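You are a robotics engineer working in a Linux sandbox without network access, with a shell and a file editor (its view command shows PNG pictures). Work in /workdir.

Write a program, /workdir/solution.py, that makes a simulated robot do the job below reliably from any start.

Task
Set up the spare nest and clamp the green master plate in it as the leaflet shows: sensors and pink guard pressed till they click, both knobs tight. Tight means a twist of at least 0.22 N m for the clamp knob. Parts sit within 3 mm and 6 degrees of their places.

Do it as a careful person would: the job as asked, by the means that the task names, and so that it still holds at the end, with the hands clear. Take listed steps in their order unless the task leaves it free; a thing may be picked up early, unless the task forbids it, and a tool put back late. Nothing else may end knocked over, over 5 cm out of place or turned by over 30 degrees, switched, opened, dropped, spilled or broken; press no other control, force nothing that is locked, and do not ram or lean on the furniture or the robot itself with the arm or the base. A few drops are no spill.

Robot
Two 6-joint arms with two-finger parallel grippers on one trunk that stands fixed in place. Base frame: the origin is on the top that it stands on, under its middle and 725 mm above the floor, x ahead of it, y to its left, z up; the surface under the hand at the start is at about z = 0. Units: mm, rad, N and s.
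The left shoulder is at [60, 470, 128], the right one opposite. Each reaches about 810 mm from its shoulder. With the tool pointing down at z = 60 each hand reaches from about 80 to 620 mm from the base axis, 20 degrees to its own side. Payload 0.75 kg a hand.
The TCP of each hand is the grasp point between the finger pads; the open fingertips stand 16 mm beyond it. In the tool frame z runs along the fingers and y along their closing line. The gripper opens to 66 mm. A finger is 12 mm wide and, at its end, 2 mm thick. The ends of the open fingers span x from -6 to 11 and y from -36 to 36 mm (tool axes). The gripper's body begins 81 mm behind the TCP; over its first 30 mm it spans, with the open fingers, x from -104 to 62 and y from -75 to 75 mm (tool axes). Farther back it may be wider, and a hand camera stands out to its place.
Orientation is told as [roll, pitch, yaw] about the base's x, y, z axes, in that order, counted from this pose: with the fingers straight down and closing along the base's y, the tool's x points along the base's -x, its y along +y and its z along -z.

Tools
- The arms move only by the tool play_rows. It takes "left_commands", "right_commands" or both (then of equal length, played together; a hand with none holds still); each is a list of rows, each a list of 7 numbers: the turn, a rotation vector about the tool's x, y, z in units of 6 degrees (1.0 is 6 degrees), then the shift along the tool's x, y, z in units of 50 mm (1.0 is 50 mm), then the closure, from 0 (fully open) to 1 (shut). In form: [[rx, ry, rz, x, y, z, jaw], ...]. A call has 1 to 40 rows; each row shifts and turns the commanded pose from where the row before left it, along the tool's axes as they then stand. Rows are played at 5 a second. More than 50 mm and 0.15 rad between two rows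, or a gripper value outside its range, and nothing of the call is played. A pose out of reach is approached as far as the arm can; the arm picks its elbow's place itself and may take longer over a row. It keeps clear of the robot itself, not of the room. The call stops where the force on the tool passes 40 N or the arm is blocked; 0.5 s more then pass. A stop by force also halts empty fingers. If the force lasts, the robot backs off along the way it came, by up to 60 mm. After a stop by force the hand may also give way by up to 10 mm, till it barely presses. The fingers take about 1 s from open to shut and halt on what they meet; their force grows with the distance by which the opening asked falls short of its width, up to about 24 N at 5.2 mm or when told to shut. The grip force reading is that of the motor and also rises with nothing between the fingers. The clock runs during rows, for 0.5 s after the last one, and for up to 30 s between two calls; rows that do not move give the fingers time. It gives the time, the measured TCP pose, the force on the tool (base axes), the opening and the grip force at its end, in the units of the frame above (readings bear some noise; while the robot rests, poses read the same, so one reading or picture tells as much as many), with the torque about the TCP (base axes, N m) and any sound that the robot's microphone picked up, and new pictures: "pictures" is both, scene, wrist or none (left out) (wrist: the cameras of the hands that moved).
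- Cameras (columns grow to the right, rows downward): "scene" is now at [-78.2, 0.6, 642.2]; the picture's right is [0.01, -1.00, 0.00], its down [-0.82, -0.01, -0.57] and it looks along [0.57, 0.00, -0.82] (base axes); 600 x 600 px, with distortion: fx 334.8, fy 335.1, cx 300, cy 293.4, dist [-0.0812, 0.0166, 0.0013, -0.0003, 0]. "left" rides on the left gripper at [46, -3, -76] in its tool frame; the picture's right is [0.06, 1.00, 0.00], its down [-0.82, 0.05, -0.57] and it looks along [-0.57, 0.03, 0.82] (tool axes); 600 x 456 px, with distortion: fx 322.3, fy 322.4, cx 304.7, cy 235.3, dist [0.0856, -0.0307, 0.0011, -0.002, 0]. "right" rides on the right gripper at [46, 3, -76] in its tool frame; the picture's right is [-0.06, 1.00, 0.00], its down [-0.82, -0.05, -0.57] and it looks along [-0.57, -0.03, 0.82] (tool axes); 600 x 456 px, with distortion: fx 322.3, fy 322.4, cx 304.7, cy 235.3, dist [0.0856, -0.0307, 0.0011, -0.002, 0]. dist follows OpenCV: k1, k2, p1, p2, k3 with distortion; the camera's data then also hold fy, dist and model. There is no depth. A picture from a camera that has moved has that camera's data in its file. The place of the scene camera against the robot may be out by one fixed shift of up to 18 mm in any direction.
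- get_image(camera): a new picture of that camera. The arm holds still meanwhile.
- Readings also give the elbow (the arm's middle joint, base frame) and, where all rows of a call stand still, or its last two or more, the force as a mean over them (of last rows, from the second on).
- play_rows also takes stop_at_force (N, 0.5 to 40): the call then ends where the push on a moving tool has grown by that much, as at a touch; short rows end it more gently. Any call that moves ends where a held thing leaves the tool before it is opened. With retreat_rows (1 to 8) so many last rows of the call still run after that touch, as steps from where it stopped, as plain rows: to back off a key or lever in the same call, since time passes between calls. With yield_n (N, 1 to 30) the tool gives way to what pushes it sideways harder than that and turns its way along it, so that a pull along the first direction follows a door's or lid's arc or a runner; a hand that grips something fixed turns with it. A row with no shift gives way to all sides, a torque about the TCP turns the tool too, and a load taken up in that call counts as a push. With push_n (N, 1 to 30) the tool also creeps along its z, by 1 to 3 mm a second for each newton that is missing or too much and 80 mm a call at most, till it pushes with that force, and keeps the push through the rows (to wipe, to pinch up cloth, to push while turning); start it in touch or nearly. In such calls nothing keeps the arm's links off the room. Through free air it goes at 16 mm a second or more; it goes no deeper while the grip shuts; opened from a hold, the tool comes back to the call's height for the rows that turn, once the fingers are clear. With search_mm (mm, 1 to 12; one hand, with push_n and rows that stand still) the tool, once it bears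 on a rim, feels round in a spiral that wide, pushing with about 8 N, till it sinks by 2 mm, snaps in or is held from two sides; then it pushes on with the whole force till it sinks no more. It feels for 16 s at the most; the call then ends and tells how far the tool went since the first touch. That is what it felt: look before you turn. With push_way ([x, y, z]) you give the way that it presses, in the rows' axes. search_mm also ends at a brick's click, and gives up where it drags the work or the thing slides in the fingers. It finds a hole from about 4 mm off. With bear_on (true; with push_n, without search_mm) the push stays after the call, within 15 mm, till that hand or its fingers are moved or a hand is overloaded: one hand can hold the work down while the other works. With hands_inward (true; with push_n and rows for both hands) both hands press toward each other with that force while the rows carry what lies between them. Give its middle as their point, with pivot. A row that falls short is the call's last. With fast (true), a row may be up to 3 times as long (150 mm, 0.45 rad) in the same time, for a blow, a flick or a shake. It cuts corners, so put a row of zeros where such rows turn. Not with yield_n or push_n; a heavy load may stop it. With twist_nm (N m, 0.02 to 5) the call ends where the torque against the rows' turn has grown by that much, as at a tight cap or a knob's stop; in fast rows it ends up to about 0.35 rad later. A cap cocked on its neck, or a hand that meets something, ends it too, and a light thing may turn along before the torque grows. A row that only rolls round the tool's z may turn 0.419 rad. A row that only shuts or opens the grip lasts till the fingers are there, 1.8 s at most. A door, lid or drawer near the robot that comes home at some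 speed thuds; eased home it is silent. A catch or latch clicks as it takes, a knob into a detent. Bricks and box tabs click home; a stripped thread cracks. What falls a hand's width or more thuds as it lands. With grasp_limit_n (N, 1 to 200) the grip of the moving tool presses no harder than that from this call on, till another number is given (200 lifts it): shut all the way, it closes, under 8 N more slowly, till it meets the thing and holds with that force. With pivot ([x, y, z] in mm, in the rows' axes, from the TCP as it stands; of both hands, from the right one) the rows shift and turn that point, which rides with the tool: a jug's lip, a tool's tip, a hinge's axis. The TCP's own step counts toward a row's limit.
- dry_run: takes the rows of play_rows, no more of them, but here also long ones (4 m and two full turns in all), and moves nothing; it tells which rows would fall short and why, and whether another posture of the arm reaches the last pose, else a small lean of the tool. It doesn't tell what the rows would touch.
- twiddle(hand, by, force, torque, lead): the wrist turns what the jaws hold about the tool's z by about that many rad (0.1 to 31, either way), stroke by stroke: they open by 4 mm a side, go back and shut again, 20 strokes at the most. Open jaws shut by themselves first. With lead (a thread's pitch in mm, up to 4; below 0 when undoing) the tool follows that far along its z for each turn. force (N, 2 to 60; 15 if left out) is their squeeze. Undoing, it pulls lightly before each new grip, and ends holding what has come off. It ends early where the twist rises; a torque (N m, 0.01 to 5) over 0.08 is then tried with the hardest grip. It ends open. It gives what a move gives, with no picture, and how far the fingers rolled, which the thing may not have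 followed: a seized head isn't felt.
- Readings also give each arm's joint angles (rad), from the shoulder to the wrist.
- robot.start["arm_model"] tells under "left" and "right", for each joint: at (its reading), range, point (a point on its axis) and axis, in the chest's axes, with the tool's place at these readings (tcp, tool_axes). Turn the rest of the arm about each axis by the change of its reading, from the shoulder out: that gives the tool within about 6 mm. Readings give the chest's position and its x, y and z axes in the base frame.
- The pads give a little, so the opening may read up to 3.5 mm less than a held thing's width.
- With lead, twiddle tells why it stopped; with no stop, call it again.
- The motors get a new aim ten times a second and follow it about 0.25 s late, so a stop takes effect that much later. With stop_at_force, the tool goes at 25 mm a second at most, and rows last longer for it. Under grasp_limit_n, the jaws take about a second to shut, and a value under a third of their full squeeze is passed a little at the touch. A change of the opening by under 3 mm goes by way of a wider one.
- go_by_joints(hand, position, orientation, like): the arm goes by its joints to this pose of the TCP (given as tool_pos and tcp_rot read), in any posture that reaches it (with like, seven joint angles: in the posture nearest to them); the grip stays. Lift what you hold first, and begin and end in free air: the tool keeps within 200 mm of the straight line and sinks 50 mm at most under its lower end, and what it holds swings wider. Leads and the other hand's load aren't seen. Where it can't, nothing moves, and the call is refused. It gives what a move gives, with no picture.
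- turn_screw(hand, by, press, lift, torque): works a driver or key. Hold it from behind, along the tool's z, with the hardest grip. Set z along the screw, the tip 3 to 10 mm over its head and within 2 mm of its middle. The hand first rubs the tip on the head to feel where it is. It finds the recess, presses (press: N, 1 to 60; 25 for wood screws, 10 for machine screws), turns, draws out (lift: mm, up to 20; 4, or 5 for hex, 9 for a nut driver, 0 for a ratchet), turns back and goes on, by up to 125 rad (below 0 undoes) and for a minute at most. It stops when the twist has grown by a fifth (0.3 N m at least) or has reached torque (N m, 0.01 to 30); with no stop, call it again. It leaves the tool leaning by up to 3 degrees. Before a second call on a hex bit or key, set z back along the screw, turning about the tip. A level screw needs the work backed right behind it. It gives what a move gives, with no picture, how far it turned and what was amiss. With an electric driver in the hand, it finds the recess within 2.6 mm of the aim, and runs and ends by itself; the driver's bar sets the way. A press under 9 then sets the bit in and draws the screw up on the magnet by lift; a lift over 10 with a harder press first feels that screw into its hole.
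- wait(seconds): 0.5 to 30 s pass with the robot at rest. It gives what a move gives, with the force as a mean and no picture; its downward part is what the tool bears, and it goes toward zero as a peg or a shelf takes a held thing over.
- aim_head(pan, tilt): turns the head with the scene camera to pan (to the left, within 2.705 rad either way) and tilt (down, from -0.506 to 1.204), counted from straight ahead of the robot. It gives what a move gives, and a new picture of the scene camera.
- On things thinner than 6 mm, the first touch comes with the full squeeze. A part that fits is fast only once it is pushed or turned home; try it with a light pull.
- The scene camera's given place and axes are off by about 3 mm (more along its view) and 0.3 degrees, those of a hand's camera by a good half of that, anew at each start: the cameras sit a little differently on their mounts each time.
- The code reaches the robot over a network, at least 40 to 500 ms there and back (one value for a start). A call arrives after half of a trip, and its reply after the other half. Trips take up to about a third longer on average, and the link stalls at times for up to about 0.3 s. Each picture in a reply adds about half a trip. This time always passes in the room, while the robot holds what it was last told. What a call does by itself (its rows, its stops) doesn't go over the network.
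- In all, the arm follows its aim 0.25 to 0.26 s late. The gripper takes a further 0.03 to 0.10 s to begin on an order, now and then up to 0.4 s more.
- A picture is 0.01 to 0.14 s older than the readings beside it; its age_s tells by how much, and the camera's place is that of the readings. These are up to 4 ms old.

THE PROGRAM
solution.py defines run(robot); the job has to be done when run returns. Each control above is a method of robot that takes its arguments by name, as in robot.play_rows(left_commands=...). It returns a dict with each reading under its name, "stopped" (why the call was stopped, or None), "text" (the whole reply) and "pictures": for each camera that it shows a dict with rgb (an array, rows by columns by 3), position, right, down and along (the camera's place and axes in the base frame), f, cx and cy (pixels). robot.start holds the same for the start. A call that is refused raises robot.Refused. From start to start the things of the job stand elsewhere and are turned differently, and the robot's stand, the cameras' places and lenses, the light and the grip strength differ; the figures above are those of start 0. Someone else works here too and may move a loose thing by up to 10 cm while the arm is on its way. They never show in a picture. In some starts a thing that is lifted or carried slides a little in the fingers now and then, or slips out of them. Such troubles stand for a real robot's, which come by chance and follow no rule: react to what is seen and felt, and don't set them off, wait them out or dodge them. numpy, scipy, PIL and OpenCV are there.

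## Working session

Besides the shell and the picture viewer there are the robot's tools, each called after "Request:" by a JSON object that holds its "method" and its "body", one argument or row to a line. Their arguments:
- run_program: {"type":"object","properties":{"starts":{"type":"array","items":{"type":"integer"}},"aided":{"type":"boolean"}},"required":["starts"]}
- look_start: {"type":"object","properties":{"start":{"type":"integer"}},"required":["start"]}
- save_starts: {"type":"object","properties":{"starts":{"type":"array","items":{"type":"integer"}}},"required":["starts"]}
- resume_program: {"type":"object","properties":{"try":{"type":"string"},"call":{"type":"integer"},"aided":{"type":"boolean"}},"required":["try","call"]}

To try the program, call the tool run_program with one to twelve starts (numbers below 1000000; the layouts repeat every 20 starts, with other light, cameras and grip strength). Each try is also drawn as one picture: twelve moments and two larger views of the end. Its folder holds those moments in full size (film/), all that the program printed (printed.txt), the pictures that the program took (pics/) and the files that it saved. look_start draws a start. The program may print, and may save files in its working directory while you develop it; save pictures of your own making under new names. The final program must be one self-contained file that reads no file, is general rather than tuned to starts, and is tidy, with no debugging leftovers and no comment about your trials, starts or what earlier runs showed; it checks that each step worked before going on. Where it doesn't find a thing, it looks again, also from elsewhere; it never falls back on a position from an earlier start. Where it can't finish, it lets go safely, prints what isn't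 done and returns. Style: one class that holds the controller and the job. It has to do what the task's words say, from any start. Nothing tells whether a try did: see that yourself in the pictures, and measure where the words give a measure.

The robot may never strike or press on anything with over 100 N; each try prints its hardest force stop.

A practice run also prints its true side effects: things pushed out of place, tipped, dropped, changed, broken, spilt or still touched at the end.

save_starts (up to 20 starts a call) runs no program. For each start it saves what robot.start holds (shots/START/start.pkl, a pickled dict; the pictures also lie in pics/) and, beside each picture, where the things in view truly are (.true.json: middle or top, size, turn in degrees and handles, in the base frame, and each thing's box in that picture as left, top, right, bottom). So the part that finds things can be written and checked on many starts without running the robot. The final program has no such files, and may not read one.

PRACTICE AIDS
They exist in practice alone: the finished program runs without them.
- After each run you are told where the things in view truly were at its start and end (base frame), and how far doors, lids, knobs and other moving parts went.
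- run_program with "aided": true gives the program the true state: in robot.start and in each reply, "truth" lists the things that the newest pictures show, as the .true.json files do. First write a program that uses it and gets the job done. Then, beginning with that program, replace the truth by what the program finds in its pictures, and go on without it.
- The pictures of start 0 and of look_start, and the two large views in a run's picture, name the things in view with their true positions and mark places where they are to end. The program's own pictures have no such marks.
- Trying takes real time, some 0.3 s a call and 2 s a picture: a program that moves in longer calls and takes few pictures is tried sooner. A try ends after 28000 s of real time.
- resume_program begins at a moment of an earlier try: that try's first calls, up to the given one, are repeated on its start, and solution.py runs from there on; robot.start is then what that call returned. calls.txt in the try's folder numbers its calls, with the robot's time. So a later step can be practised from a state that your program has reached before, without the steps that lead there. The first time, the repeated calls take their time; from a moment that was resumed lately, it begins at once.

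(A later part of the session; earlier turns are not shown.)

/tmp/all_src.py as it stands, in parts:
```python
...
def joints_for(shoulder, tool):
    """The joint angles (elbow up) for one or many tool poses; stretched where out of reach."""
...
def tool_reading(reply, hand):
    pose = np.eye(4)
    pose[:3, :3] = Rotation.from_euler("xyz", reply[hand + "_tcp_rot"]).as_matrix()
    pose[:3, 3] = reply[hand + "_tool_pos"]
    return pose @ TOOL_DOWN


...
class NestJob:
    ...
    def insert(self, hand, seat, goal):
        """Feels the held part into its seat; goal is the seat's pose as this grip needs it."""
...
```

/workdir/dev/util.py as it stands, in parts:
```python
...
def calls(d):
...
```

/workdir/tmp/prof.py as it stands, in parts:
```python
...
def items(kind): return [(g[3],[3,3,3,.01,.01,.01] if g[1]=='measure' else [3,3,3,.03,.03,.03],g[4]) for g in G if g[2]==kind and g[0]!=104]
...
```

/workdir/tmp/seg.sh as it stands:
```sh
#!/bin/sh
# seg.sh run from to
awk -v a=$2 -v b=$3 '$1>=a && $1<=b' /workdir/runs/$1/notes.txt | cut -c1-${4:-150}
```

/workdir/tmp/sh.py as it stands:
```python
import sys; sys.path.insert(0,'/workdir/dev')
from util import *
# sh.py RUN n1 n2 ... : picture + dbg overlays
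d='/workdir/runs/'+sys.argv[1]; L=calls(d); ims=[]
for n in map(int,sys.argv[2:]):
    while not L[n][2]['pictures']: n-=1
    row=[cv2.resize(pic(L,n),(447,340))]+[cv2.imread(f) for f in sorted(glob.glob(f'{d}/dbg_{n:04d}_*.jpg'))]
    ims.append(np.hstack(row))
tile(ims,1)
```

```bash
cd /workdir && cat > tmp/sits.py <<'E'
import sys,glob,re,collections,numpy as np
R=collections.defaultdict(list)
for d in sorted(glob.glob('/workdir/runs/'+sys.argv[1]+'*')):
    for l in open(d+'/notes.txt'):
        m=re.match(r'(\d+)\s+sits (.*) share ([\d.]+) n (\d+) step \[(.*?)\] \[(.*?)\]',l)
        if m: R[m[2]].append([float(m[3]),int(m[4]),*map(float,m[5].split()),*map(float,m[6].split())])
np.set_printoptions(precision=2,suppress=True,linewidth=200)
for k,v in R.items():
    v=np.array(v); xy=np.hypot(v[:,2],v[:,3]); t=np.hypot(v[:,5],v[:,6])
    print('%-13s'%k,len(v),'share',np.sort(v[:,0])[:3],'n',np.sort(v[:,1])[:2],'xy',np.sort(xy)[-3:],'z',np.sort(v[:,4])[[0,1,len(v)//2,-2,-1]],'tilt',np.sort(t)[-3:])
E
python tmp/sits.py 020; tmp/seg.sh 020_start101 136 320 130 | grep -v "obs\|pre \|nest nest" | head -110
```

```text
sensor        24 share [0.68 0.73 0.78] n [24. 33.] xy [1.59 1.67 1.77] z [-1.69 -0.66  0.22  1.29  2.48] tilt [3.28 3.61 3.65]
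short block   12 share [0.74 0.77 0.78] n [29. 32.] xy [0.61 0.7  0.82] z [-1.88 -1.76 -0.13  0.77  1.07] tilt [1.22 1.47 1.62]
medium block  12 share [0.79 0.87 0.88] n [38. 46.] xy [0.49 0.52 0.8 ] z [-1.95 -1.89 -1.3  -0.77 -0.77] tilt [2.12 2.21 2.59]
long block    13 share [0.78 0.8  0.8 ] n [36. 41.] xy [0.68 0.92 0.96] z [-3.06 -2.29 -1.21 -0.46  0.51] tilt [1.04 1.34 1.48]
pin           36 share [0.59 0.65 0.67] n [66. 69.] xy [0.96 0.99 1.03] z [-1.57 -1.42 -0.71 -0.07  0.55] tilt [0.54 0.58 0.7 ]
post          36 share [0.62 0.68 0.69] n [43. 44.] xy [1.37 1.42 1.43] z [-1.81 -1.67  0.35  1.21  1.71] tilt [0.89 0.9  1.22]
pillar        24 share [0.78 0.85 0.85] n [44. 61.] xy [1.52 1.55 1.56] z [-1.15 -1.11 -0.55 -0.1   0.14] tilt [0.58 0.58 0.82]
plate         12 share [0.78 0.81 0.82] n [168. 169.] xy [1.57 1.83 1.86] z [-0.75 -0.69 -0.6  -0.37 -0.29] tilt [0.06 0.07 0.1 ]
finger        24 share [0.64 0.65 0.67] n [46. 48.] xy [1.4  1.72 1.93] z [-1.23  0.26  0.68  1.75  2.24] tilt [1.88 1.89 2.21]
collar        23 share [0.84 0.9  0.9 ] n [41. 45.] xy [1.03 1.04 1.41] z [-0.14 -0.04  0.46  1.27  1.45] tilt [0.51 0.52 0.54]
knob          21 share [0.59 0.64 0.64] n [61. 67.] xy [0.91 0.94 1.19] z [-1.88 -1.51 -0.14  0.91  1.8 ] tilt [1.01 1.13 1.39]
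guard         10 share [0.52 0.71 0.74] n [32. 41.] xy [0.68 0.92 1.09] z [-2.2  -2.01 -0.94 -0.16  0.44] tilt [1.78 2.01 2.31]
136 PLAN sensor right cost 6.9 lean 50 40 w 18 [199. -79.   9.] [352.  33.   5.] seat True t 286 cpu 31
138     measure sensor share 0.62 n 50 step [1.59 0.76 0.11] [-0.    0.    0.68]
145     held sensor share 0.59 n 26 step [-0.11 -0.08 -0.2 ] [ 0.02 -1.18  0.02]
147     held sensor share 0.53 n 25 step [ 0.12 -0.1  -0.02] [ 0.03 -0.43  0.03]
149      above [-0.22 -0.21 16.24] [ 0.75 -0.08  0.03]
150      stirred [ 1.14 -2.21  1.86] [-0.22 -0.2   0.24]
152      pressed 0 [ 4.33  3.93 -6.63] [ 1.22 -1.56 -0.02]
153      pressed 0 [ 6.74  6.77 -6.7 ] [ 2.   -2.47  0.18]
154      pressed 0 [ 9.27 10.76 -7.02] [ 2.97 -3.52  0.4 ]
156     held sensor share 0.41 n 19 step [-0.13 -0.   -0.14] [-0.01 -0.9  -0.01]
156     held sensor share 0.50 n 23 step [-0.38 -0.    0.42] [0.01 0.67 0.  ]
159      above [-0.62 -0.34 15.68] [ 0.34  0.05 -0.12]
160      stirred [-0.35 -0.3   1.21] [-0.69  0.25  0.6 ]
162      pressed 0 [ 4.21  2.29 -6.59] [ 0.37 -0.92 -0.15]
163      pressed 0 [ 6.38  5.24 -6.97] [ 1.   -1.77  0.06]
164      pressed 0 [ 9.06  9.46 -7.25] [ 1.97 -2.73  0.45]
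166     held sensor share 0.49 n 22 step [-0.26  0.05 -0.21] [-0.02 -1.33 -0.02]
169      above [ 0.89 -1.73 16.49] [ 1.15 -0.36 -0.19]
170      stirred [-0.37 -1.25  0.76] [-0.08 -0.15  0.2 ]
172      pressed 0 [ 0.88  0.61 -6.56] [ 0.48 -0.94  0.07]
173      pressed 0 [ 3.06  3.61 -6.84] [ 1.2  -1.83  0.13]
174      pressed 0 [ 5.49  7.21 -7.01] [ 2.2  -2.76  0.36]
176     held sensor share 0.49 n 23 step [0.1  0.02 0.02] [-0.02 -0.35 -0.01]
179      above [-0.6   0.82 16.93] [ 0.13 -0.09  0.2 ]
180      stirred [1.1  0.85 2.34] [-0.32  0.    0.31]
182      pressed 0 [ 4.79  2.68 -6.62] [ 0.29 -1.05 -0.22]
183      pressed 0 [ 6.81  5.24 -6.91] [ 0.94 -1.86 -0.06]
184      pressed 0 [ 9.5   9.17 -6.88] [ 1.96 -2.84  0.27]
186     held sensor share 0.51 n 27 step [ 0.02 -0.04 -0.07] [-0.   -0.83 -0.  ]
188      above [-1.16 -2.58 15.82] [0.29 0.06 0.15]
189      stirred [-1.4  -2.64  3.73] [0.01 0.1  0.23]
191      pressed 0 [ 2.16  5.07 -7.13] [ 1.86 -1.46  0.01]
192      pressed 0 [ 4.24  8.55 -7.2 ] [ 2.68 -2.33  0.22]
193      pressed 0 [ 7.12 12.78 -7.18] [ 3.74 -3.49  0.37]
195     held sensor share 0.46 n 24 step [0.15 0.04 0.09] [-0.02 -0.42 -0.02]
199      above [-0.03 -1.86 11.51] [-0.92  0.46 -0.08]
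200      stirred [0.13 0.85 1.42] [-0.97  0.21  0.1 ]
202      pressed 0 [ 2.12  1.79 -7.07] [-1.04 -0.45 -0.16]
203      pressed 0 [ 4.12  4.77 -7.58] [-0.3  -1.26 -0.14]
204      pressed 0 [ 6.83  9.2  -7.68] [ 0.87 -2.26  0.21]
206     held sensor share 0.59 n 29 step [-0.04  0.02 -0.08] [-0.02 -0.4  -0.02]
208      above [-2.56 -0.67 16.26] [0.54 0.12 0.54]
209      stirred [-3.27  0.41  4.1 ] [ 0.51 -0.03  0.38]
211      pressed 0 [ 1.92  3.44 -7.37] [ 1.3  -1.45  0.29]
212      pressed 0 [ 3.7   6.21 -7.45] [ 2.02 -2.22  0.27]
213      pressed 0 [ 6.64 10.01 -7.61] [ 3.17 -3.16  0.53]
215     held sensor share 0.49 n 25 step [0.16 0.03 0.17] [-0.01 -0.66 -0.01]
219      above [ 0.89 -2.29 15.76] [ 0.71 -0.19 -0.08]
220      stirred [ 0.56 -2.33  1.26] [-0.1   0.13  0.29]
222      pressed 0 [ 3.42  2.09 -7.22] [ 1.14 -1.48  0.17]
223      pressed 0 [ 5.1   4.35 -7.19] [ 1.8  -2.24  0.3 ]
224      pressed 0 [ 7.39  7.87 -7.23] [ 2.7  -3.15  0.43]
225 SETBACK the sensor did not go into its seat [344.21  36.79  37.31]
228     held sensor share 0.48 n 25 step [ 0.07 -0.05 -0.02] [-0.01 -0.32 -0.01]
232 PLAN sensor right cost 7.1 lean 51 40 w 18 [ 282. -271.    9.] [352.  33.   5.] seat True t 503 cpu 34
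234     measure sensor share 0.70 n 53 step [-2.31 -0.59  0.13] [0.01 0.   2.03]
241     held sensor share 0.65 n 30 step [ 0.15 -0.04 -0.09] [-0.   -0.73 -0.  ]
244     held sensor share 0.66 n 31 step [ 0.13 -0.03  0.01] [-0.   -0.41 -0.  ]
248      above [-1.08 -0.99 15.39] [ 0.51 -0.2   0.11]
249      stirred [-1.58 -1.62  0.7 ] [-0.19  0.19  0.54]
251      pressed 0 [ 4.57  6.15 -3.93] [ 1.96 -1.44  0.02]
252      pressed 0 [ 7.61 10.72 -5.05] [ 3.09 -2.52  0.23]
253      pressed 0 [12.83 18.77 -6.18] [ 5.46 -4.17  0.14]
255     held sensor share 0.46 n 25 step [-0.04  0.04  0.25] [0.01 0.08 0.01]
259      above [ 0.74 -1.06 17.23] [ 1.22 -0.76 -0.3 ]
260      stirred [-0.22 -1.8   3.19] [ 0.49 -0.22 -0.02]
262      pressed 0 [ 4.49  5.54 -5.09] [ 2.22 -1.39  0.05]
263      pressed 0 [ 7.02  7.82 -5.02] [ 3.19 -2.33 -0.09]
264      pressed 0 [ 12.55  14.52 -11.09] [ 5.23 -3.9  -0.16]
266     held sensor share 0.37 n 22 step [1.92 0.08 0.74] [0.   0.07 0.02]
266     held sensor share 0.35 n 21 step [1.92 0.03 0.76] [0.   0.09 0.01]
270      above [ 0.39 -2.73 14.47] [ 0.34 -0.28 -0.18]
271      stirred [-1.43 -3.24  0.68] [-0.19  0.28  0.02]
273      pressed 0 [  4.93   7.22 -11.67] [ 1.98 -1.68  0.25]
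274      pressed 0 [  8.38  13.42 -11.5 ] [ 3.73 -2.86  0.39]
275      pressed 0 [ 13.14  20.61 -11.12] [ 6.05 -4.45  0.23]
277     held sensor share 0.34 n 22 step [ 0.03  0.04 -0.48] [ 0.01 -1.52  0.02]
277     held sensor share 0.38 n 25 step [ 0.03  0.04 -0.45] [ 0.01 -1.42  0.02]
281      above [ 0.68  0.59 19.51] [ 0.85 -0.75 -0.34]
282      stirred [-1.04  0.4   4.41] [ 0.26 -0.24  0.13]
284      pressed 0 [  5.68   7.61 -11.64] [ 1.78 -1.65  0.08]
285      pressed 0 [  8.7   13.01 -11.63] [ 3.27 -2.79  0.29]
286      pressed 0 [ 14.01  20.86 -10.6 ] [ 5.34 -4.49  0.41]
288     held sensor share 0.36 n 24 step [ 0.01  0.05 -0.35] [ 0.   -1.24  0.02]
288     held sensor share 0.39 n 26 step [ 0.12  0.06 -0.35] [-0.   -0.9   0.01]
288 SETBACK the sensor did not go into its seat [353.04  39.35  79.16]
291     held sensor share 0.45 n 29 step [ 0.06  0.05 -0.67] [-0.   -2.11  0.01]
295 PLAN sensor right cost 0.3 lean 5 5 w 18 [ 240. -252.    0.] [352.  33.   5.] seat True t 641 cpu 37
297     measure sensor share 0.41 n 38 step [-7.56 -9.84 -0.03] [ 0.03 -0.   -0.21]
297 SETBACK the sensor no longer lies as it did [ 241.93 -249.57   84.11]
298 PLAN sensor right cost 9.1 lean 35 55 w 18 [ 218. -281.    9.] [352.  33.   5.] seat True t 646 cpu 38
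300     measure sensor share 0.55 n 53 step [-0.64 -0.2  -0.  ] [-0.01  0.01  0.13]
305     held sensor share 0.70 n 54 step [ 0.36 -0.19  0.35] [ 0.05  1.29 -0.08]
307     held sensor share 0.61 n 47 step [-0.19 -0.09  0.36] [ 0.01  1.16 -0.02]
311      above [-0.33 -1.4  13.87] [ 0.36 -0.16  0.27]
312      stirred [-1.17  0.44  5.16] [ 1.14 -0.43 -0.06]
313 HEARD snap
316     sits sensor share 0.82 n 33 step [-0.03  0.03  0.32] [ 0.05  0.25 -0.  ]
316 PLAN long block right cost 10.6 SKEW 0.6 lean 30 30 w 14.0 [ 653. -208.   -0.] [180. -90.   0.] rest False t 680 cpu 39
316     risk 106 near 15 exact 20 sill 3 [344.  33.  98.] [ 651. -209.   84.]
318     measure long block share 0.83 n 63 step [-0.31 -0.43  0.18] [-0.09  0.01 -0.8 ]
```

```bash
cd /workdir && python tmp/sh.py 020_start101 138 147 234 297; grep -n "sensor" runs/020_start101/notes.txt | grep obs | cut -c1-330 | head
```

```text
6:31     obs [ 284. -319.  259.] seeds 7 NEW plate[414. 396.  43.] q1.00 t0 sensor[ 444. -154.   19.] q0.93 t59 guard[ 255. -143.    0.] q0.67 t0 collar[ 407. -178.   -0.] q0.94 t0 medium block[ 354. -226.    0.] q0.94 t0 post[ 535. -293.    5.] q0.94 t0 pin[ 314. -354.   -0.] q0.83 t0
7:35     obs [ 288. -201.  262.] seeds 3 NEW sensor[ 349. -117.   -0.] q0.94 t0 sensor[ 444. -151.   20.] q0.94 t76 GONE sensor[ 444. -154.   19.] q0.83 t59
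13:47     obs [359. -65. 260.] seeds 1 NEW sensor[452. -94.  33.] q0.68 t122 GONE sensor[ 444. -151.   20.] q0.80 t76
17:57     obs [ 391. -162.  201.] seeds 5 NEW sensor[ 448. -147.   21.] q0.75 t90 GONE sensor[452. -94.  33.] q0.64 t122
24:75     obs [388. -41. 257.] seeds 2 NEW sensor[452. -95.  32.] q0.70 t121 GONE sensor[ 446. -145.   25.] q0.75 t90
32:91     obs [345. -37. 258.] seeds 1 NEW sensor[454. -92.  31.] q0.71 t118 GONE sensor[452. -95.  32.] q0.66 t121
36:101     obs [400. -58. 201.] seeds 2 NEW sensor[452. -94.  32.] q0.72 t121 GONE sensor[451. -94.  32.] q0.73 t121
164:297     obs [ 207. -291.  159.] seeds 1 NEW sensor[ 218. -281.    9.] q0.76 t90 GONE sensor[ 240. -252.    0.] q0.38 t0
```

View /workdir/tmp/a.png

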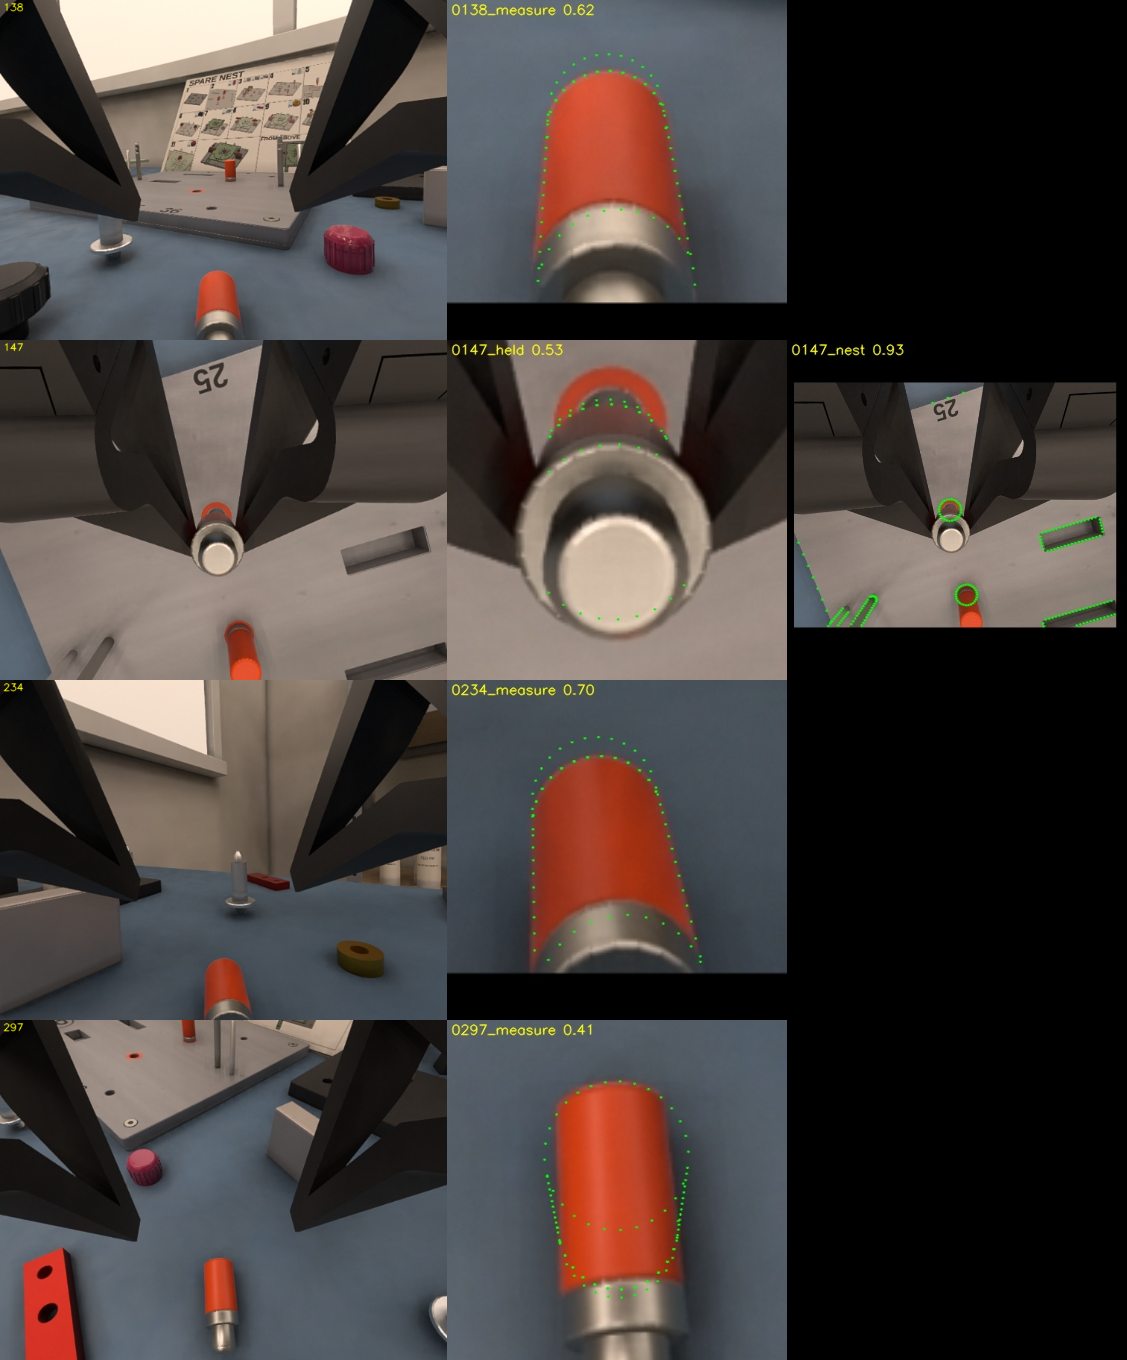

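```bash
cd /workdir && tmp/seg.sh 020_start104 137 222 130 | grep -v "obs\|pre \|nest nest" | head -60; tmp/seg.sh 020_start105 94 162 130 | grep -v "obs\|pre \|nest nest\|above" | head -30
```

```text
137     sits short block share 1.00 n 32 step [ 0.    0.38 -1.76] [-0.39 -0.29 -0.05]
137 PLAN medium block right cost 2.1 lean 25 25 w 18.0 [ 432. -500.   50.] [399.  71.  54.] seat True t 262 cpu 23
139     measure medium block share 0.86 n 37 step [0.64 0.21 0.2 ] [ 0.    0.03 -0.43]
146     held medium block share 0.63 n 29 step [-0.31  0.04  0.15] [-0.04 -0.58  0.12]
148     held medium block share 0.58 n 26 step [ 0.29 -0.   -0.81] [-0.    1.67  0.03]
151      above [-0.17 -1.07 15.76] [ 0.23 -0.55  0.56]
152      stirred [0.05 2.37 9.68] [ 0.64  0.04 -0.37]
154     held medium block share 0.62 n 28 step [ 0.09  0.03 -0.37] [ 0.01 -0.33  0.01]
158      above [-1.59  0.27 18.4 ] [ 0.6  -0.2   0.31]
159      stirred [0.05 2.05 7.02] [ 0.58  0.29 -0.31]
160      pushed [-0.18  2.15  6.92] [ 0.57  0.5  -0.46]
161      pushed [0.08 2.19 5.72] [ 0.29  0.38 -0.38]
163     held medium block share 0.25 n 11 step [-0.09 -0.13 -0.75] [-0.07 -1.03  0.  ]
163     held medium block share 0.25 n 11 step [-0.09 -0.13 -0.75] [-0.07 -1.03  0.  ]
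167      above [-0.87 -2.51 14.  ] [-0.44  0.11  0.15]
168      stirred [-0.13 -0.09  6.11] [-0.05  0.45  0.03]
169      pushed [-0.36  0.74  6.12] [-0.01  0.66 -0.17]
170      pushed [-0.3   1.24  5.81] [-0.    0.56 -0.1 ]
172     held medium block share 0.33 n 16 step [-0.27 -0.08 -0.1 ] [-0.02 -0.59 -0.06]
172     held medium block share 0.32 n 15 step [-0.15 -0.06  0.11] [-0.01 -0.34 -0.06]
176      above [-0.87  1.82 17.98] [ 0.76 -0.35 -0.31]
177      stirred [-0.55  1.55  5.2 ] [ 0.46  0.01 -0.12]
178      pushed [-0.11  3.18  5.  ] [ 0.85  0.13 -0.42]
179      pushed [-0.15  2.95  4.9 ] [ 0.45  0.17 -0.39]
181     held medium block share 0.24 n 11 step [-0.48 -0.1  -0.3 ] [-0.04 -0.13 -0.03]
181     held medium block share 0.24 n 11 step [-0.48 -0.1  -0.3 ] [-0.04 -0.13 -0.03]
181 SETBACK the medium block did not go into its seat [398.92  76.03  70.65]
184     held medium block share 0.89 n 42 step [-0.07 -0.03 -0.11] [ 0.01 -0.2  -0.01]
188 PLAN medium block right cost 2.2 lean 23 25 w 18.0 [ 348. -261.   51.] [399.  71.  54.] seat True t 373 cpu 25
190     measure medium block share 0.74 n 28 step [3.3  2.18 0.07] [ 0.   -0.    0.29]
198     held medium block share 0.67 n 12 step [-0.1   0.03  0.12] [ 0.01 -0.05  0.01]
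198     held medium block share 0.67 n 12 step [-0.1   0.03  0.12] [ 0.01 -0.05  0.01]
200     held medium block share 0.88 n 15 step [ 0.03  0.09 -0.03] [0.04 0.15 0.04]
200     held medium block share 0.88 n 15 step [ 0.03  0.09 -0.02] [0.04 0.17 0.04]
202      above [-0.53 -0.9  16.14] [ 0.21 -0.1  -0.16]
203      stirred [-0.04  1.28  8.09] [ 0.56 -0.2   0.01]
204      pushed [0.36 4.23 4.42] [ 0.84 -0.29 -0.22]
205      pushed [0.24 4.03 4.35] [ 1.01 -0.07 -0.18]
207     held medium block share 0.83 n 15 step [-0.36  0.12  1.45] [0.05 0.34 0.05]
207     held medium block share 0.83 n 15 step [-0.38  0.13  1.44] [0.05 0.26 0.06]
211      above [-0.64 -0.51 18.52] [ 0.66 -0.65  0.29]
212      stirred [-0.22  1.73  4.81] [ 0.58 -0.35 -0.09]
213      pushed [0.21 4.55 4.37] [ 0.97 -0.17 -0.19]
214      pushed [-0.69  3.42  4.45] [ 0.73  0.18 -0.36]
216     held medium block share 0.83 n 15 step [-0.29  0.11  1.22] [0.04 0.29 0.05]
216     held medium block share 0.83 n 15 step [-0.29  0.11  1.22] [0.04 0.29 0.05]
216 SETBACK the medium block did not go into its seat [397.96  68.55  79.65]
219     held medium block share 0.74 n 14 step [0.15 0.09 0.86] [ 0.03 -0.13  0.06]
219     held medium block share 0.74 n 14 step [0.15 0.09 0.86] [ 0.03 -0.13  0.06]
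94     sits sensor share 0.83 n 53 step [ 1.45 -0.83  0.22] [-0.59 -1.14  0.  ]
94 PLAN medium block right cost 10.9 SKEW 0.6 lean 35 35 w 18.0 [ 643. -196.    0.] [413. 123.   4.] seat True t 212 cpu 20
96     measure medium block share 0.81 n 50 step [-0.97 -0.71 -0.19] [ 0.03  0.01 -0.72]
104     held medium block share 0.58 n 26 step [ 0.43 -0.07 -0.65] [-0.02  1.02  0.02]
106     held medium block share 0.64 n 29 step [-0.02  0.01 -0.03] [-0.04 -0.06 -0.02]
110      stirred [ 1.08  4.04 11.  ] [ 0.95  0.06 -0.28]
112     held medium block share 0.64 n 28 step [ 0.85 -0.03 -0.88] [ 0.01  0.37 -0.12]
117      stirred [-0.08  4.14 12.25] [ 0.96  0.09 -0.28]
119     held medium block share 0.68 n 30 step [ 0.17  0.04 -0.52] [ 0.02 -1.18 -0.06]
124      stirred [ 3.08  2.33 13.65] [ 1.1  -0.2  -0.29]
126     held medium block share 0.65 n 28 step [ 0.05  0.12 -0.4 ] [ 0.04  0.9  -0.01]
129      stirred [-0.04  5.83 11.99] [ 1.22  0.09 -0.15]
131     held medium block share 0.77 n 34 step [-0.13 -0.04  0.29] [ 0.    0.54 -0.04]
136      stirred [-0.46 -2.02  3.67] [-0.07  0.1   0.04]
137      pushed [-0.37 -1.77  3.4 ] [ 0.11  0.47 -0.04]
138      pushed [-0.46 -1.71  3.41] [ 0.22  0.52 -0.14]
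140     held medium block share 0.66 n 29 step [ 0.38 -0.05 -0.24] [-0.04  0.59 -0.04]
145      stirred [ 3.74  4.55 13.73] [ 1.22 -0.39 -0.17]
147     held medium block share 0.64 n 28 step [-0.01  0.08 -0.09] [0.01 1.05 0.02]
152      stirred [-0.73  2.75 12.53] [ 0.81  0.03 -0.65]
154     held medium block share 0.61 n 27 step [-0.03 -0.02 -0.09] [-0.01 -0.89 -0.02]
159      stirred [-0.21  3.29 12.41] [ 1.13  0.45 -0.12]
160 SETBACK the medium block did not go into its seat [415.31 119.53  85.03]
```

```bash
cd /workdir && tmp/seg.sh 020_start104 664 770 130 | grep -v "obs\|pre " | head -80; tmp/seg.sh 020_start101 840 920 130 | grep -v "obs\|pre "; tmp/seg.sh 020_start119 596 630 150
```

```text
664     nest nest share 0.44 n 11 step [-0.32 -0.52 -0.13] [-0.01  0.01 -0.03]
664     sits knob share 0.69 n 72 step [-0.46 -0.56 -0.09] [-0.02 -0.76 -0.  ]
664 PLAN guard right cost 0.7 lean 10 10 w 25.5 [ 203. -172.   -0.] [396.   3.  61.] seat True t 1301 cpu 57
666     measure guard share 0.76 n 47 step [-0.31  0.93 -0.11] [ 0.03 -0.03  0.27]
672     held guard share 0.69 n 31 step [-0.8   0.05  0.85] [ 0.03 -0.42 -0.01]
674     held guard share 0.80 n 36 step [-0.18 -0.06  0.1 ] [ 0.01  0.83 -0.  ]
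674     nest plate share 0.90 n 143 step [ 0.53 -0.05 -0.13] [-0.1  -0.07  0.28]
678      above [-1.83 -3.34  7.84] [-0.54 -0.    0.06]
679      stirred [-0.24  3.1   3.48] [ 0.47 -0.09 -0.07]
681      pressed 0 [0.47 2.85 0.85] [ 0.08 -0.42 -0.28]
682      pressed 0 [ 1.39  4.05 -4.43] [ 0.75 -0.96 -0.19]
683      pressed 0 [ 2.14  5.54 -4.41] [ 1.63 -1.61 -0.07]
685     held guard share 0.67 n 31 step [ 0.12  0.05 -0.29] [ 0.02  0.47 -0.01]
685     nest plate share 0.86 n 116 step [0.21 0.05 0.09] [-0.16 -0.07  0.4 ]
689      above [ 1.16  0.45 14.38] [ 0.89 -0.76 -0.21]
690      stirred [0.87 0.28 0.3 ] [-0.11 -0.07 -0.13]
692      pressed 0 [2.31 2.32 0.05] [ 0.49 -0.09 -0.39]
693      pressed 0 [ 2.95  2.89 -0.19] [ 1.16 -0.56 -0.26]
694      pressed 0 [3.79 3.99 0.05] [ 1.62 -0.98 -0.27]
696     held guard share 0.52 n 24 step [ 0.48  0.01 -0.03] [-0.  -0.7 -0. ]
696     nest plate share 0.83 n 100 step [ 0.34  0.21 -0.11] [-0.14  0.01  0.13]
698      above [ 1.12 -2.04 12.87] [ 0.4  -0.28  0.12]
699      stirred [ 2.69  0.78 -0.04] [ 0.25 -0.01 -0.38]
701      pressed 0 [ 2.64  0.78 -0.06] [-0.1  -0.22 -0.35]
702      pressed 0 [ 2.64  0.88 -0.16] [-0.1  -0.22 -0.35]
703      pressed 0 [ 2.75  1.11 -0.13] [ 0.41 -0.6  -0.24]
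705     held guard share 0.41 n 18 step [0.9  0.05 1.18] [ 0.02  0.21 -0.01]
705     held guard share 0.24 n 11 step [ 0.01  0.04 -0.18] [ 0.02 -0.07 -0.01]
705     nest plate share 0.85 n 97 step [ 0.15 -0.28 -0.34] [-0.11 -0.02  0.13]
709      above [-0.58  0.7  13.78] [ 0.13 -0.34  0.36]
710      stirred [-0.85  1.15  0.25] [-0.36  0.4  -0.11]
712      pressed 0 [0.48 2.34 0.08] [ 0.06  0.02 -0.24]
713      pressed 0 [1.32 3.41 0.33] [ 0.73 -0.45 -0.11]
714      pressed 0 [1.66 3.93 0.37] [ 1.23 -0.91 -0.01]
716     held guard share 0.39 n 17 step [ 0.96 -0.02  0.47] [-0.01  0.23  0.  ]
716     held guard share 0.40 n 18 step [-0.56 -0.1  -0.15] [-0.02  0.07  0.01]
716     nest plate share 0.87 n 97 step [ 1.19  1.33 -0.07] [-0.09  0.07  0.03]
720      above [-0.16 -0.34 15.1 ] [ 1.28 -0.83 -0.13]
721      stirred [-0.49 -0.86  0.11] [ 0.12  0.02 -0.29]
723      pressed 0 [0.59 0.25 0.05] [ 0.59 -0.57 -0.32]
724      pressed 0 [0.72 0.56 0.08] [ 1.05 -1.   -0.28]
725      pressed 0 [1.58 1.84 0.15] [ 1.8  -1.54 -0.1 ]
727     held guard share 0.40 n 17 step [1.02 0.03 0.87] [ 0.01  0.14 -0.  ]
727     held guard share 0.24 n 11 step [-0.64  0.01 -0.21] [ 0.    0.16 -0.  ]
727     nest plate share 0.84 n 97 step [1.37 1.23 0.06] [-0.15  0.09 -0.01]
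727 SETBACK the guard did not go into its seat [394.     1.54  94.51]
730     held guard share 0.40 n 17 step [ 1.57 -0.03  0.72] [ 0.01 -0.3   0.  ]
730     held guard share 0.33 n 15 step [0.98 0.01 0.66] [-0.   -0.25 -0.  ]
732 SETBACK the right arm was stopped: stopped in row 3 (right hand): the force on the tool passed its limit at 47 N (the readings
735     held guard share 0.47 n 20 step [ 1.51 -0.09  0.87] [-0.01 -0.43  0.01]
739 PLAN guard right cost 1.1 lean 11 10 w 25.5 [ 313. -308.    2.] [396.   3.  61.] seat True t 1448 cpu 60
741     measure guard share 0.79 n 45 step [-0.33  5.59 -0.01] [ 0.03 -0.02 -1.33]
747     held guard share 0.56 n 23 step [-0.53 -0.02  0.87] [ 0.   -1.15  0.  ]
749     held guard share 0.53 n 23 step [-1.04  0.03  0.05] [-0.01 -1.41 -0.  ]
749     nest plate share 0.91 n 171 step [ 1.29  1.21 -0.62] [-0.    0.07  0.  ]
753      above [ 0.48 -0.33  9.68] [ 0.49 -0.67  0.08]
754      stirred [-0.39  0.42  0.47] [ 0.03 -0.16  0.22]
755 HEARD snap
758     nest plate share 0.95 n 209 step [ 1.3   1.11 -1.02] [ 0.02 -0.02 -0.1 ]
758     sits guard share 0.81 n 42 step [ 0.3  -0.08  0.44] [-0.41  0.41  0.  ]
761 END []
840     nest nest share 0.28 n 19 step [0.23 0.49 0.34] [ 0.02 -0.02 -0.01]
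840     sits knob share 0.69 n 72 step [-0.54  0.67 -0.5 ] [-0.54 -0.29 -0.  ]
840 PLAN guard right cost 1.5 lean 21 20 w 25.5 [ 257. -145.    1.] [407.  68.  61.] seat True t 1753 cpu 76
843     measure guard share 0.79 n 49 step [-1.2   1.99 -0.9 ] [-0.19  0.43  0.1 ]
849     held guard share 0.77 n 36 step [-0.65 -0.11  0.31] [-0.01  1.67  0.  ]
851     held guard share 0.81 n 38 step [ 0.1  -0.03  0.03] [-0.04  0.69  0.02]
851     nest plate share 0.94 n 159 step [-0.76  0.87 -0.5 ] [-0.07 -0.04  0.19]
855      above [ 0.75 -1.77 14.99] [ 0.63 -0.61  0.07]
856      stirred [ 1.35 -0.47  4.03] [ 0.18 -0.13 -0.06]
858      pressed 0 [2.41 0.94 3.39] [ 0.7  -0.26 -0.39]
859      pressed 0 [4.14 4.67 0.7 ] [ 1.95 -1.08 -0.31]
860      pressed 0 [ 5.18  7.83 -4.67] [ 3.27 -1.76 -0.27]
862     held guard share 0.39 n 18 step [-0.12 -0.    0.21] [ 0.   -0.95 -0.  ]
862     held guard share 0.39 n 18 step [-0.12 -0.    0.21] [ 0.   -0.95 -0.  ]
862     nest plate share 0.84 n 115 step [-1.16 -0.9  -0.96] [-0.06 -0.01  0.02]
866      above [-0.95 -1.21 11.  ] [ 0.14  0.14 -0.18]
867      stirred [0.3  1.08 3.09] [ 0.12 -0.25  0.17]
869      pressed 0 [ 1.79  3.59 -4.14] [ 0.66 -0.46 -0.18]
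870      pressed 0 [ 2.82  5.25 -4.21] [ 1.51 -1.05 -0.11]
871      pressed 0 [ 4.19  7.27 -4.18] [ 2.51 -1.73 -0.15]
873     held guard share 0.38 n 17 step [0.22 0.03 0.14] [ 0.01  0.49 -0.01]
873     held guard share 0.38 n 17 step [0.22 0.03 0.14] [ 0.01  0.49 -0.01]
873     nest plate share 0.88 n 123 step [-0.89 -1.16 -1.01] [-0.03 -0.02 -0.09]
877      above [ 1.53 -2.18 11.23] [ 0.51  0.15 -0.37]
878      stirred [ 3.01 -0.86  5.23] [ 0.35 -0.24 -0.39]
880      pressed 0 [ 1.03  3.   -4.02] [ 0.98 -0.53 -0.13]
881      pressed 0 [ 2.19  4.98 -4.18] [ 1.87 -1.16 -0.17]
882      pressed 0 [ 3.75  7.4  -4.25] [ 2.87 -1.84 -0.1 ]
884     held guard share 0.37 n 17 step [-0.   -0.    0.22] [ 0.   -0.46 -0.  ]
884     held guard share 0.37 n 17 step [-0.   -0.    0.22] [ 0.   -0.46 -0.  ]
884     nest plate share 0.86 n 131 step [-1.22 -1.42 -0.47] [-0.04 -0.1   0.01]
884 SETBACK the guard did not go into its seat [404.47  68.06  92.11]
887     held guard share 0.31 n 14 step [ 0.13 -0.02  0.33] [-0.01  0.36  0.  ]
887     held guard share 0.31 n 14 step [ 0.13 -0.02  0.33] [-0.01  0.36  0.  ]
891 PLAN guard left cost 0.5 lean 5 5 w 25.5 [141. -88.   0.] [407.  68.  61.] seat True t 1858 cpu 78
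894     measure guard share 0.79 n 49 step [ -1.81 -12.21   0.16] [ 0.01  0.01 -0.17]
902     held guard share 0.86 n 36 step [-0.15  0.17 -0.16] [0.01 0.66 0.  ]
904     held guard share 0.83 n 35 step [ 0.1   0.03 -0.17] [ 0.01 -0.02 -0.  ]
904     nest plate share 0.88 n 192 step [-0.78 -1.41 -0.44] [-0.03  0.    0.02]
908      above [ 1.24  0.15 10.7 ] [-0.81 -0.82  0.38]
909      stirred [-1.67 -0.29  3.65] [-0.29 -0.03  0.08]
911 HEARD snap
911      pressed 1 [ 0.09 -0.58 -3.41] [-0.14 -0.54  0.55]
914     nest plate share 0.93 n 178 step [-0.44 -1.19 -0.78] [-0.03  0.03 -0.02]
914     sits guard share 0.79 n 48 step [-0.57 -0.04 -2.01] [-0.8  -0.26 -0.  ]
917 END []
596     nest nest share 0.64 n 21 step [1.95 0.31 1.44] [ 0.09 -0.13 -0.14]
596     sits knob share 0.59 n 61 step [-0.27 -0.35 -1.51] [-0.18  0.62  0.  ]
596 PLAN guard right cost 1.5 lean 20 20 w 25.5 [ 110. -262.    0.] [401.  62.  61.] seat True t 1494 cpu 59
598     measure guard share 0.71 n 44 step [-0.77 -0.85 -0.1 ] [-0.02  0.02 -0.04]
598     obs [  93. -334.  128.] seeds 0
601     pre [0.81 1.07 0.26] [-0.28 -0.19  0.51]
602 SETBACK the fingers closed to 30 mm on the guard [ 106.6  -264.28   20.15]
604 PLAN guard right cost 1.6 lean 20 20 w 25.5 [ 110. -263.   -0.] [401.  62.  61.] seat True t 1512 cpu 60
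606     measure guard share 0.71 n 45 step [0.45 0.64 0.08] [ 0.    0.01 -0.19]
606     obs [  49. -299.  128.] seeds 0
609     pre [-0.52 -0.86 -0.19] [-0.57  0.22 -0.28]
612     held guard share 0.84 n 38 step [ 0.15 -0.04  0.31] [ 0.01  2.46 -0.01]
614     held guard share 0.84 n 37 step [ 0.34 -0.01 -0.74] [ 0.01 -0.66 -0.  ]
614     nest plate share 0.88 n 145 step [-1.58  0.12 -0.46] [ 0.01 -0.03 -0.04]
618      above [-0.78 -0.57 15.06] [ 0.67 -0.33  0.17]
619      stirred [-0.56  0.91 -1.03] [ 0.07 -0.    0.15]
620 HEARD snap
623     nest plate share 0.92 n 158 step [-0.32 -1.29 -0.68] [ 0.05 -0.    0.02]
623     sits guard share 0.71 n 44 step [-0.57 -0.72 -0.16] [-1.19  1.01 -0.  ]
626 END []
```

```bash
cd /workdir && tmp/seg.sh 020_start110 548 600 130; cat runs/020_*/notes.txt | grep HEARD | awk '{$1="";print}' | sort | uniq -c; cat > tmp/push.py <<'E'
import sys,glob,re,collections,numpy as np
R=collections.defaultdict(list)
for d in sorted(glob.glob('/workdir/runs/'+sys.argv[1]+'*')):
    seq=[];k=None
    for l in open(d+'/notes.txt'):
        m=re.match(r'(\d+)\s+(stirred|pushed) \[(.*?)\]',l)
        if m: seq.append(float(m[3].split()[2])); continue
        if len(seq)>(2 if k not in('pillar','finger') else 6 if k=='pillar' else 3): R[k].append(seq)
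        seq=[]
        m=re.match(r'(\d+) PLAN (.*) (left|right) cost',l)
        if m: k=m[2]
for k,v in R.items(): print(k,*v[:14])
E
python tmp/push.py 020
```

```text
551 PLAN collar left cost 0.3 lean 0 0 w 22 [150. -80.   0.] [417. 180.  69.] seat True t 1354 cpu 61
554     measure collar share 0.99 n 69 step [ 0.03 -3.79  0.26] [-0.01 -0.   -0.35]
554     obs [138. -39. 142.] seeds 0
556     pre [ 0.47 -0.65 -0.29] [-0.21 -0.05  0.46]
559     held collar share 0.80 n 39 step [ 0.07  0.15 -0.45] [-0.01 -0.13  0.  ]
561     held collar share 0.80 n 39 step [ 0.07  0.07 -0.17] [0.   0.31 0.  ]
561     nest nest share 0.56 n 104 step [-0.11  0.67 -0.4 ] [-0.05 -0.05  0.02]
565      above [ 0.74  0.49 19.48] [-0.61 -0.82 -0.24]
566      stirred [-0.29 -0.38 11.44] [-0.21  0.21  0.03]
567      pushed [-0.39 -0.61 -0.39] [ 0.89  0.83 -0.25]
570     nest nest share 0.54 n 104 step [-0.28  1.   -0.53] [-0.05  0.09  0.01]
570     sits collar share 0.92 n 55 step [-0.42  1.35  0.03] [-0.17  0.   -0.  ]
570 PLAN collar right cost 0.4 lean 0 0 w 22 [ 620. -446.    9.] [418. -85.  78.] seat True t 1402 cpu 62
573     measure collar share 0.99 n 69 step [-0.13 -1.9  -0.27] [ 0.   -0.    0.34]
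573     obs [ 608. -489.  138.] seeds 0
576     pre [ 0.47  0.5  -1.03] [ 0.04 -0.04  0.28]
579     held collar share 0.88 n 46 step [-0.82 -0.07  1.33] [ 0.01  0.15 -0.  ]
581     held collar share 0.66 n 35 step [ 0.06 -0.02  1.34] [0.   0.16 0.  ]
581     nest nest share 0.54 n 77 step [-0.47 -0.57 -0.55] [-0.02  0.04  0.09]
585      above [-2.65  0.56 19.55] [ 0.6  -0.27 -0.1 ]
586 SETBACK the right arm was stopped: stopped in row 10 (right hand): the held thing left the tool; the commanded pose is now the
590     obs [ 314. -136.  259.] seeds 2 GONE collar[ 620. -448.    9.] q0.99 t180
594     obs [ 364. -139.  259.] seeds 3
596     obs [ 256. -102.  262.] seeds 1
598     obs [365. -84. 261.] seeds 1
     34  HEARD snap
finger [21.35, 7.48, 2.47, 2.38, 2.08] [21.66, 8.48, 2.78, 2.59, 2.48] [18.33, 2.57, 2.27, 2.17] [19.41, 5.18, 2.52, 2.55]
medium block [6.09, 5.87, 5.75] [5.74, 5.58, 5.47] [5.45, 5.35, 5.33] [7.02, 6.92, 5.72] [6.11, 6.12, 5.81] [5.2, 5.0, 4.9] [8.09, 4.42, 4.35] [4.81, 4.37, 4.45] [3.67, 3.4, 3.41]
post [5.06, 4.58, 4.2] [5.6, 5.46, 5.51] [6.91, 6.94, 6.55] [8.07, 7.83, 7.76] [8.36, 8.5, 8.52] [2.91, 2.19, 2.02] [4.72, 4.56, 4.38] [4.69, 4.63, 4.33] [5.95, 5.58, 5.52] [5.25, 4.99, 4.9] [5.36, 5.41, 5.21] [6.08, 3.6, 3.52]
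pillar [62.61, 43.2, 28.1, 16.51, 6.82, 5.03, 4.83] [63.11, 47.82, 32.36, 19.89, 11.82, 3.56, 2.27, 0.79] [63.85, 47.71, 31.63, 20.09, 11.44, 2.57, 1.38]
long block [3.72, 3.42, 3.33] [6.22, 2.43, 2.44] [9.0, 8.79, 8.6] [9.21, 8.82, 8.72] [7.0, 2.36, 2.31]
short block [4.27, 4.05, 4.18] [4.58, 4.48, 4.39] [4.29, 4.05, 4.18] [9.12, 9.05, 8.09] [8.08, 8.4, 7.07]
```

```bash
cd /workdir && cat > tmp/elb.py <<'E'
import sys; sys.path.insert(0,'/workdir/dev')
from util import *
import re,collections
rows=[]
for d in sorted(glob.glob('/workdir/runs/'+sys.argv[1]+'*')):
    L=calls(d); cur=None
    for l in open(d+'/notes.txt'):
        m=re.match(r'(\d+) PLAN (.*) (left|right) cost.* lean (\d+) (\d+) w ([\d.]+)',l)
        if m: cur=dict(k=m[2],h=m[3],lean=int(m[5]),n=0,err=[],miss=0)
        m=re.match(r'(\d+)\s+above \[(.*?)\]',l)
        if m:
            o=L[int(m[1])][2]
            if not cur['n']:
                rows.append(cur); cur['q']=joints_for(np.array([60,470 if cur['h']=='left' else -470,128.]),tool_reading(o,cur['h']))
            cur['n']+=1; e=np.array(m[2].split(),float)
            if cur['n']<3: cur['err'].append(np.hypot(*e[:2]))
for a,b in zip([0,.6,.7,.8,.9,1.0,1.2,1.5],[.6,.7,.8,.9,1.0,1.2,1.5,3]):
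    r=[x for x in rows if a<=x['q'][2]<b]
    if r: print(a,b,len(r),'retry',[(x['k'],x['n']) for x in r if x['n']>1],'err %.2f'%np.mean([e for x in r for e in x['err']]),dict(collections.Counter(x['k']+x['h'][0] for x in r)))
E
python tmp/elb.py 020
```

```text
0.6 0.7 6 retry [] err 1.45 {'short blockr': 3, 'postr': 2, 'postl': 1}
0.7 0.8 22 retry [('medium block', 8), ('short block', 8), ('short block', 2)] err 1.38 {'postr': 11, 'short blockr': 8, 'sensorr': 2, 'medium blockr': 1}
0.8 0.9 32 retry [('medium block', 4), ('medium block', 2), ('post', 3)] err 1.03 {'pinr': 11, 'postr': 10, 'long blockl': 3, 'guardr': 1, 'medium blockr': 2, 'platel': 1, 'sensorr': 3, 'short blockr': 1}
0.9 1.0 48 retry [('sensor', 2), ('guard', 5), ('long block', 4), ('pin', 2)] err 1.29 {'sensorr': 8, 'long blockl': 4, 'collarr': 1, 'guardr': 8, 'pinr': 12, 'platel': 8, 'knobr': 5, 'short blockr': 1, 'guardl': 1}
1.0 1.2 61 retry [('sensor', 8), ('guard', 3), ('sensor', 2), ('post', 8), ('finger', 3), ('pillar', 2), ('finger', 2), ('long block', 5), ('finger', 2)] err 1.09 {'sensorr': 12, 'postl': 5, 'pillarr': 9, 'platel': 3, 'fingerr': 10, 'knobr': 5, 'long blockl': 4, 'collarr': 9, 'guardr': 1, 'guardl': 1, 'medium blockl': 1, 'pinr': 1}
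1.2 1.5 65 retry [('finger', 4), ('medium block', 4), ('post', 8)] err 0.94 {'medium blockl': 11, 'pinr': 10, 'fingerl': 8, 'knobl': 10, 'postl': 9, 'pillarr': 3, 'collarl': 7, 'pillarl': 2, 'fingerr': 1, 'collarr': 2, 'knobr': 1, 'long blockl': 1}
1.5 3 27 retry [('sensor', 4), ('finger', 2), ('short block', 8), ('short block', 8)] err 1.07 {'pillarl': 10, 'collarl': 5, 'sensorr': 1, 'fingerl': 4, 'pinr': 1, 'short blockl': 3, 'fingerr': 1, 'pinl': 1, 'knobl': 1}
```

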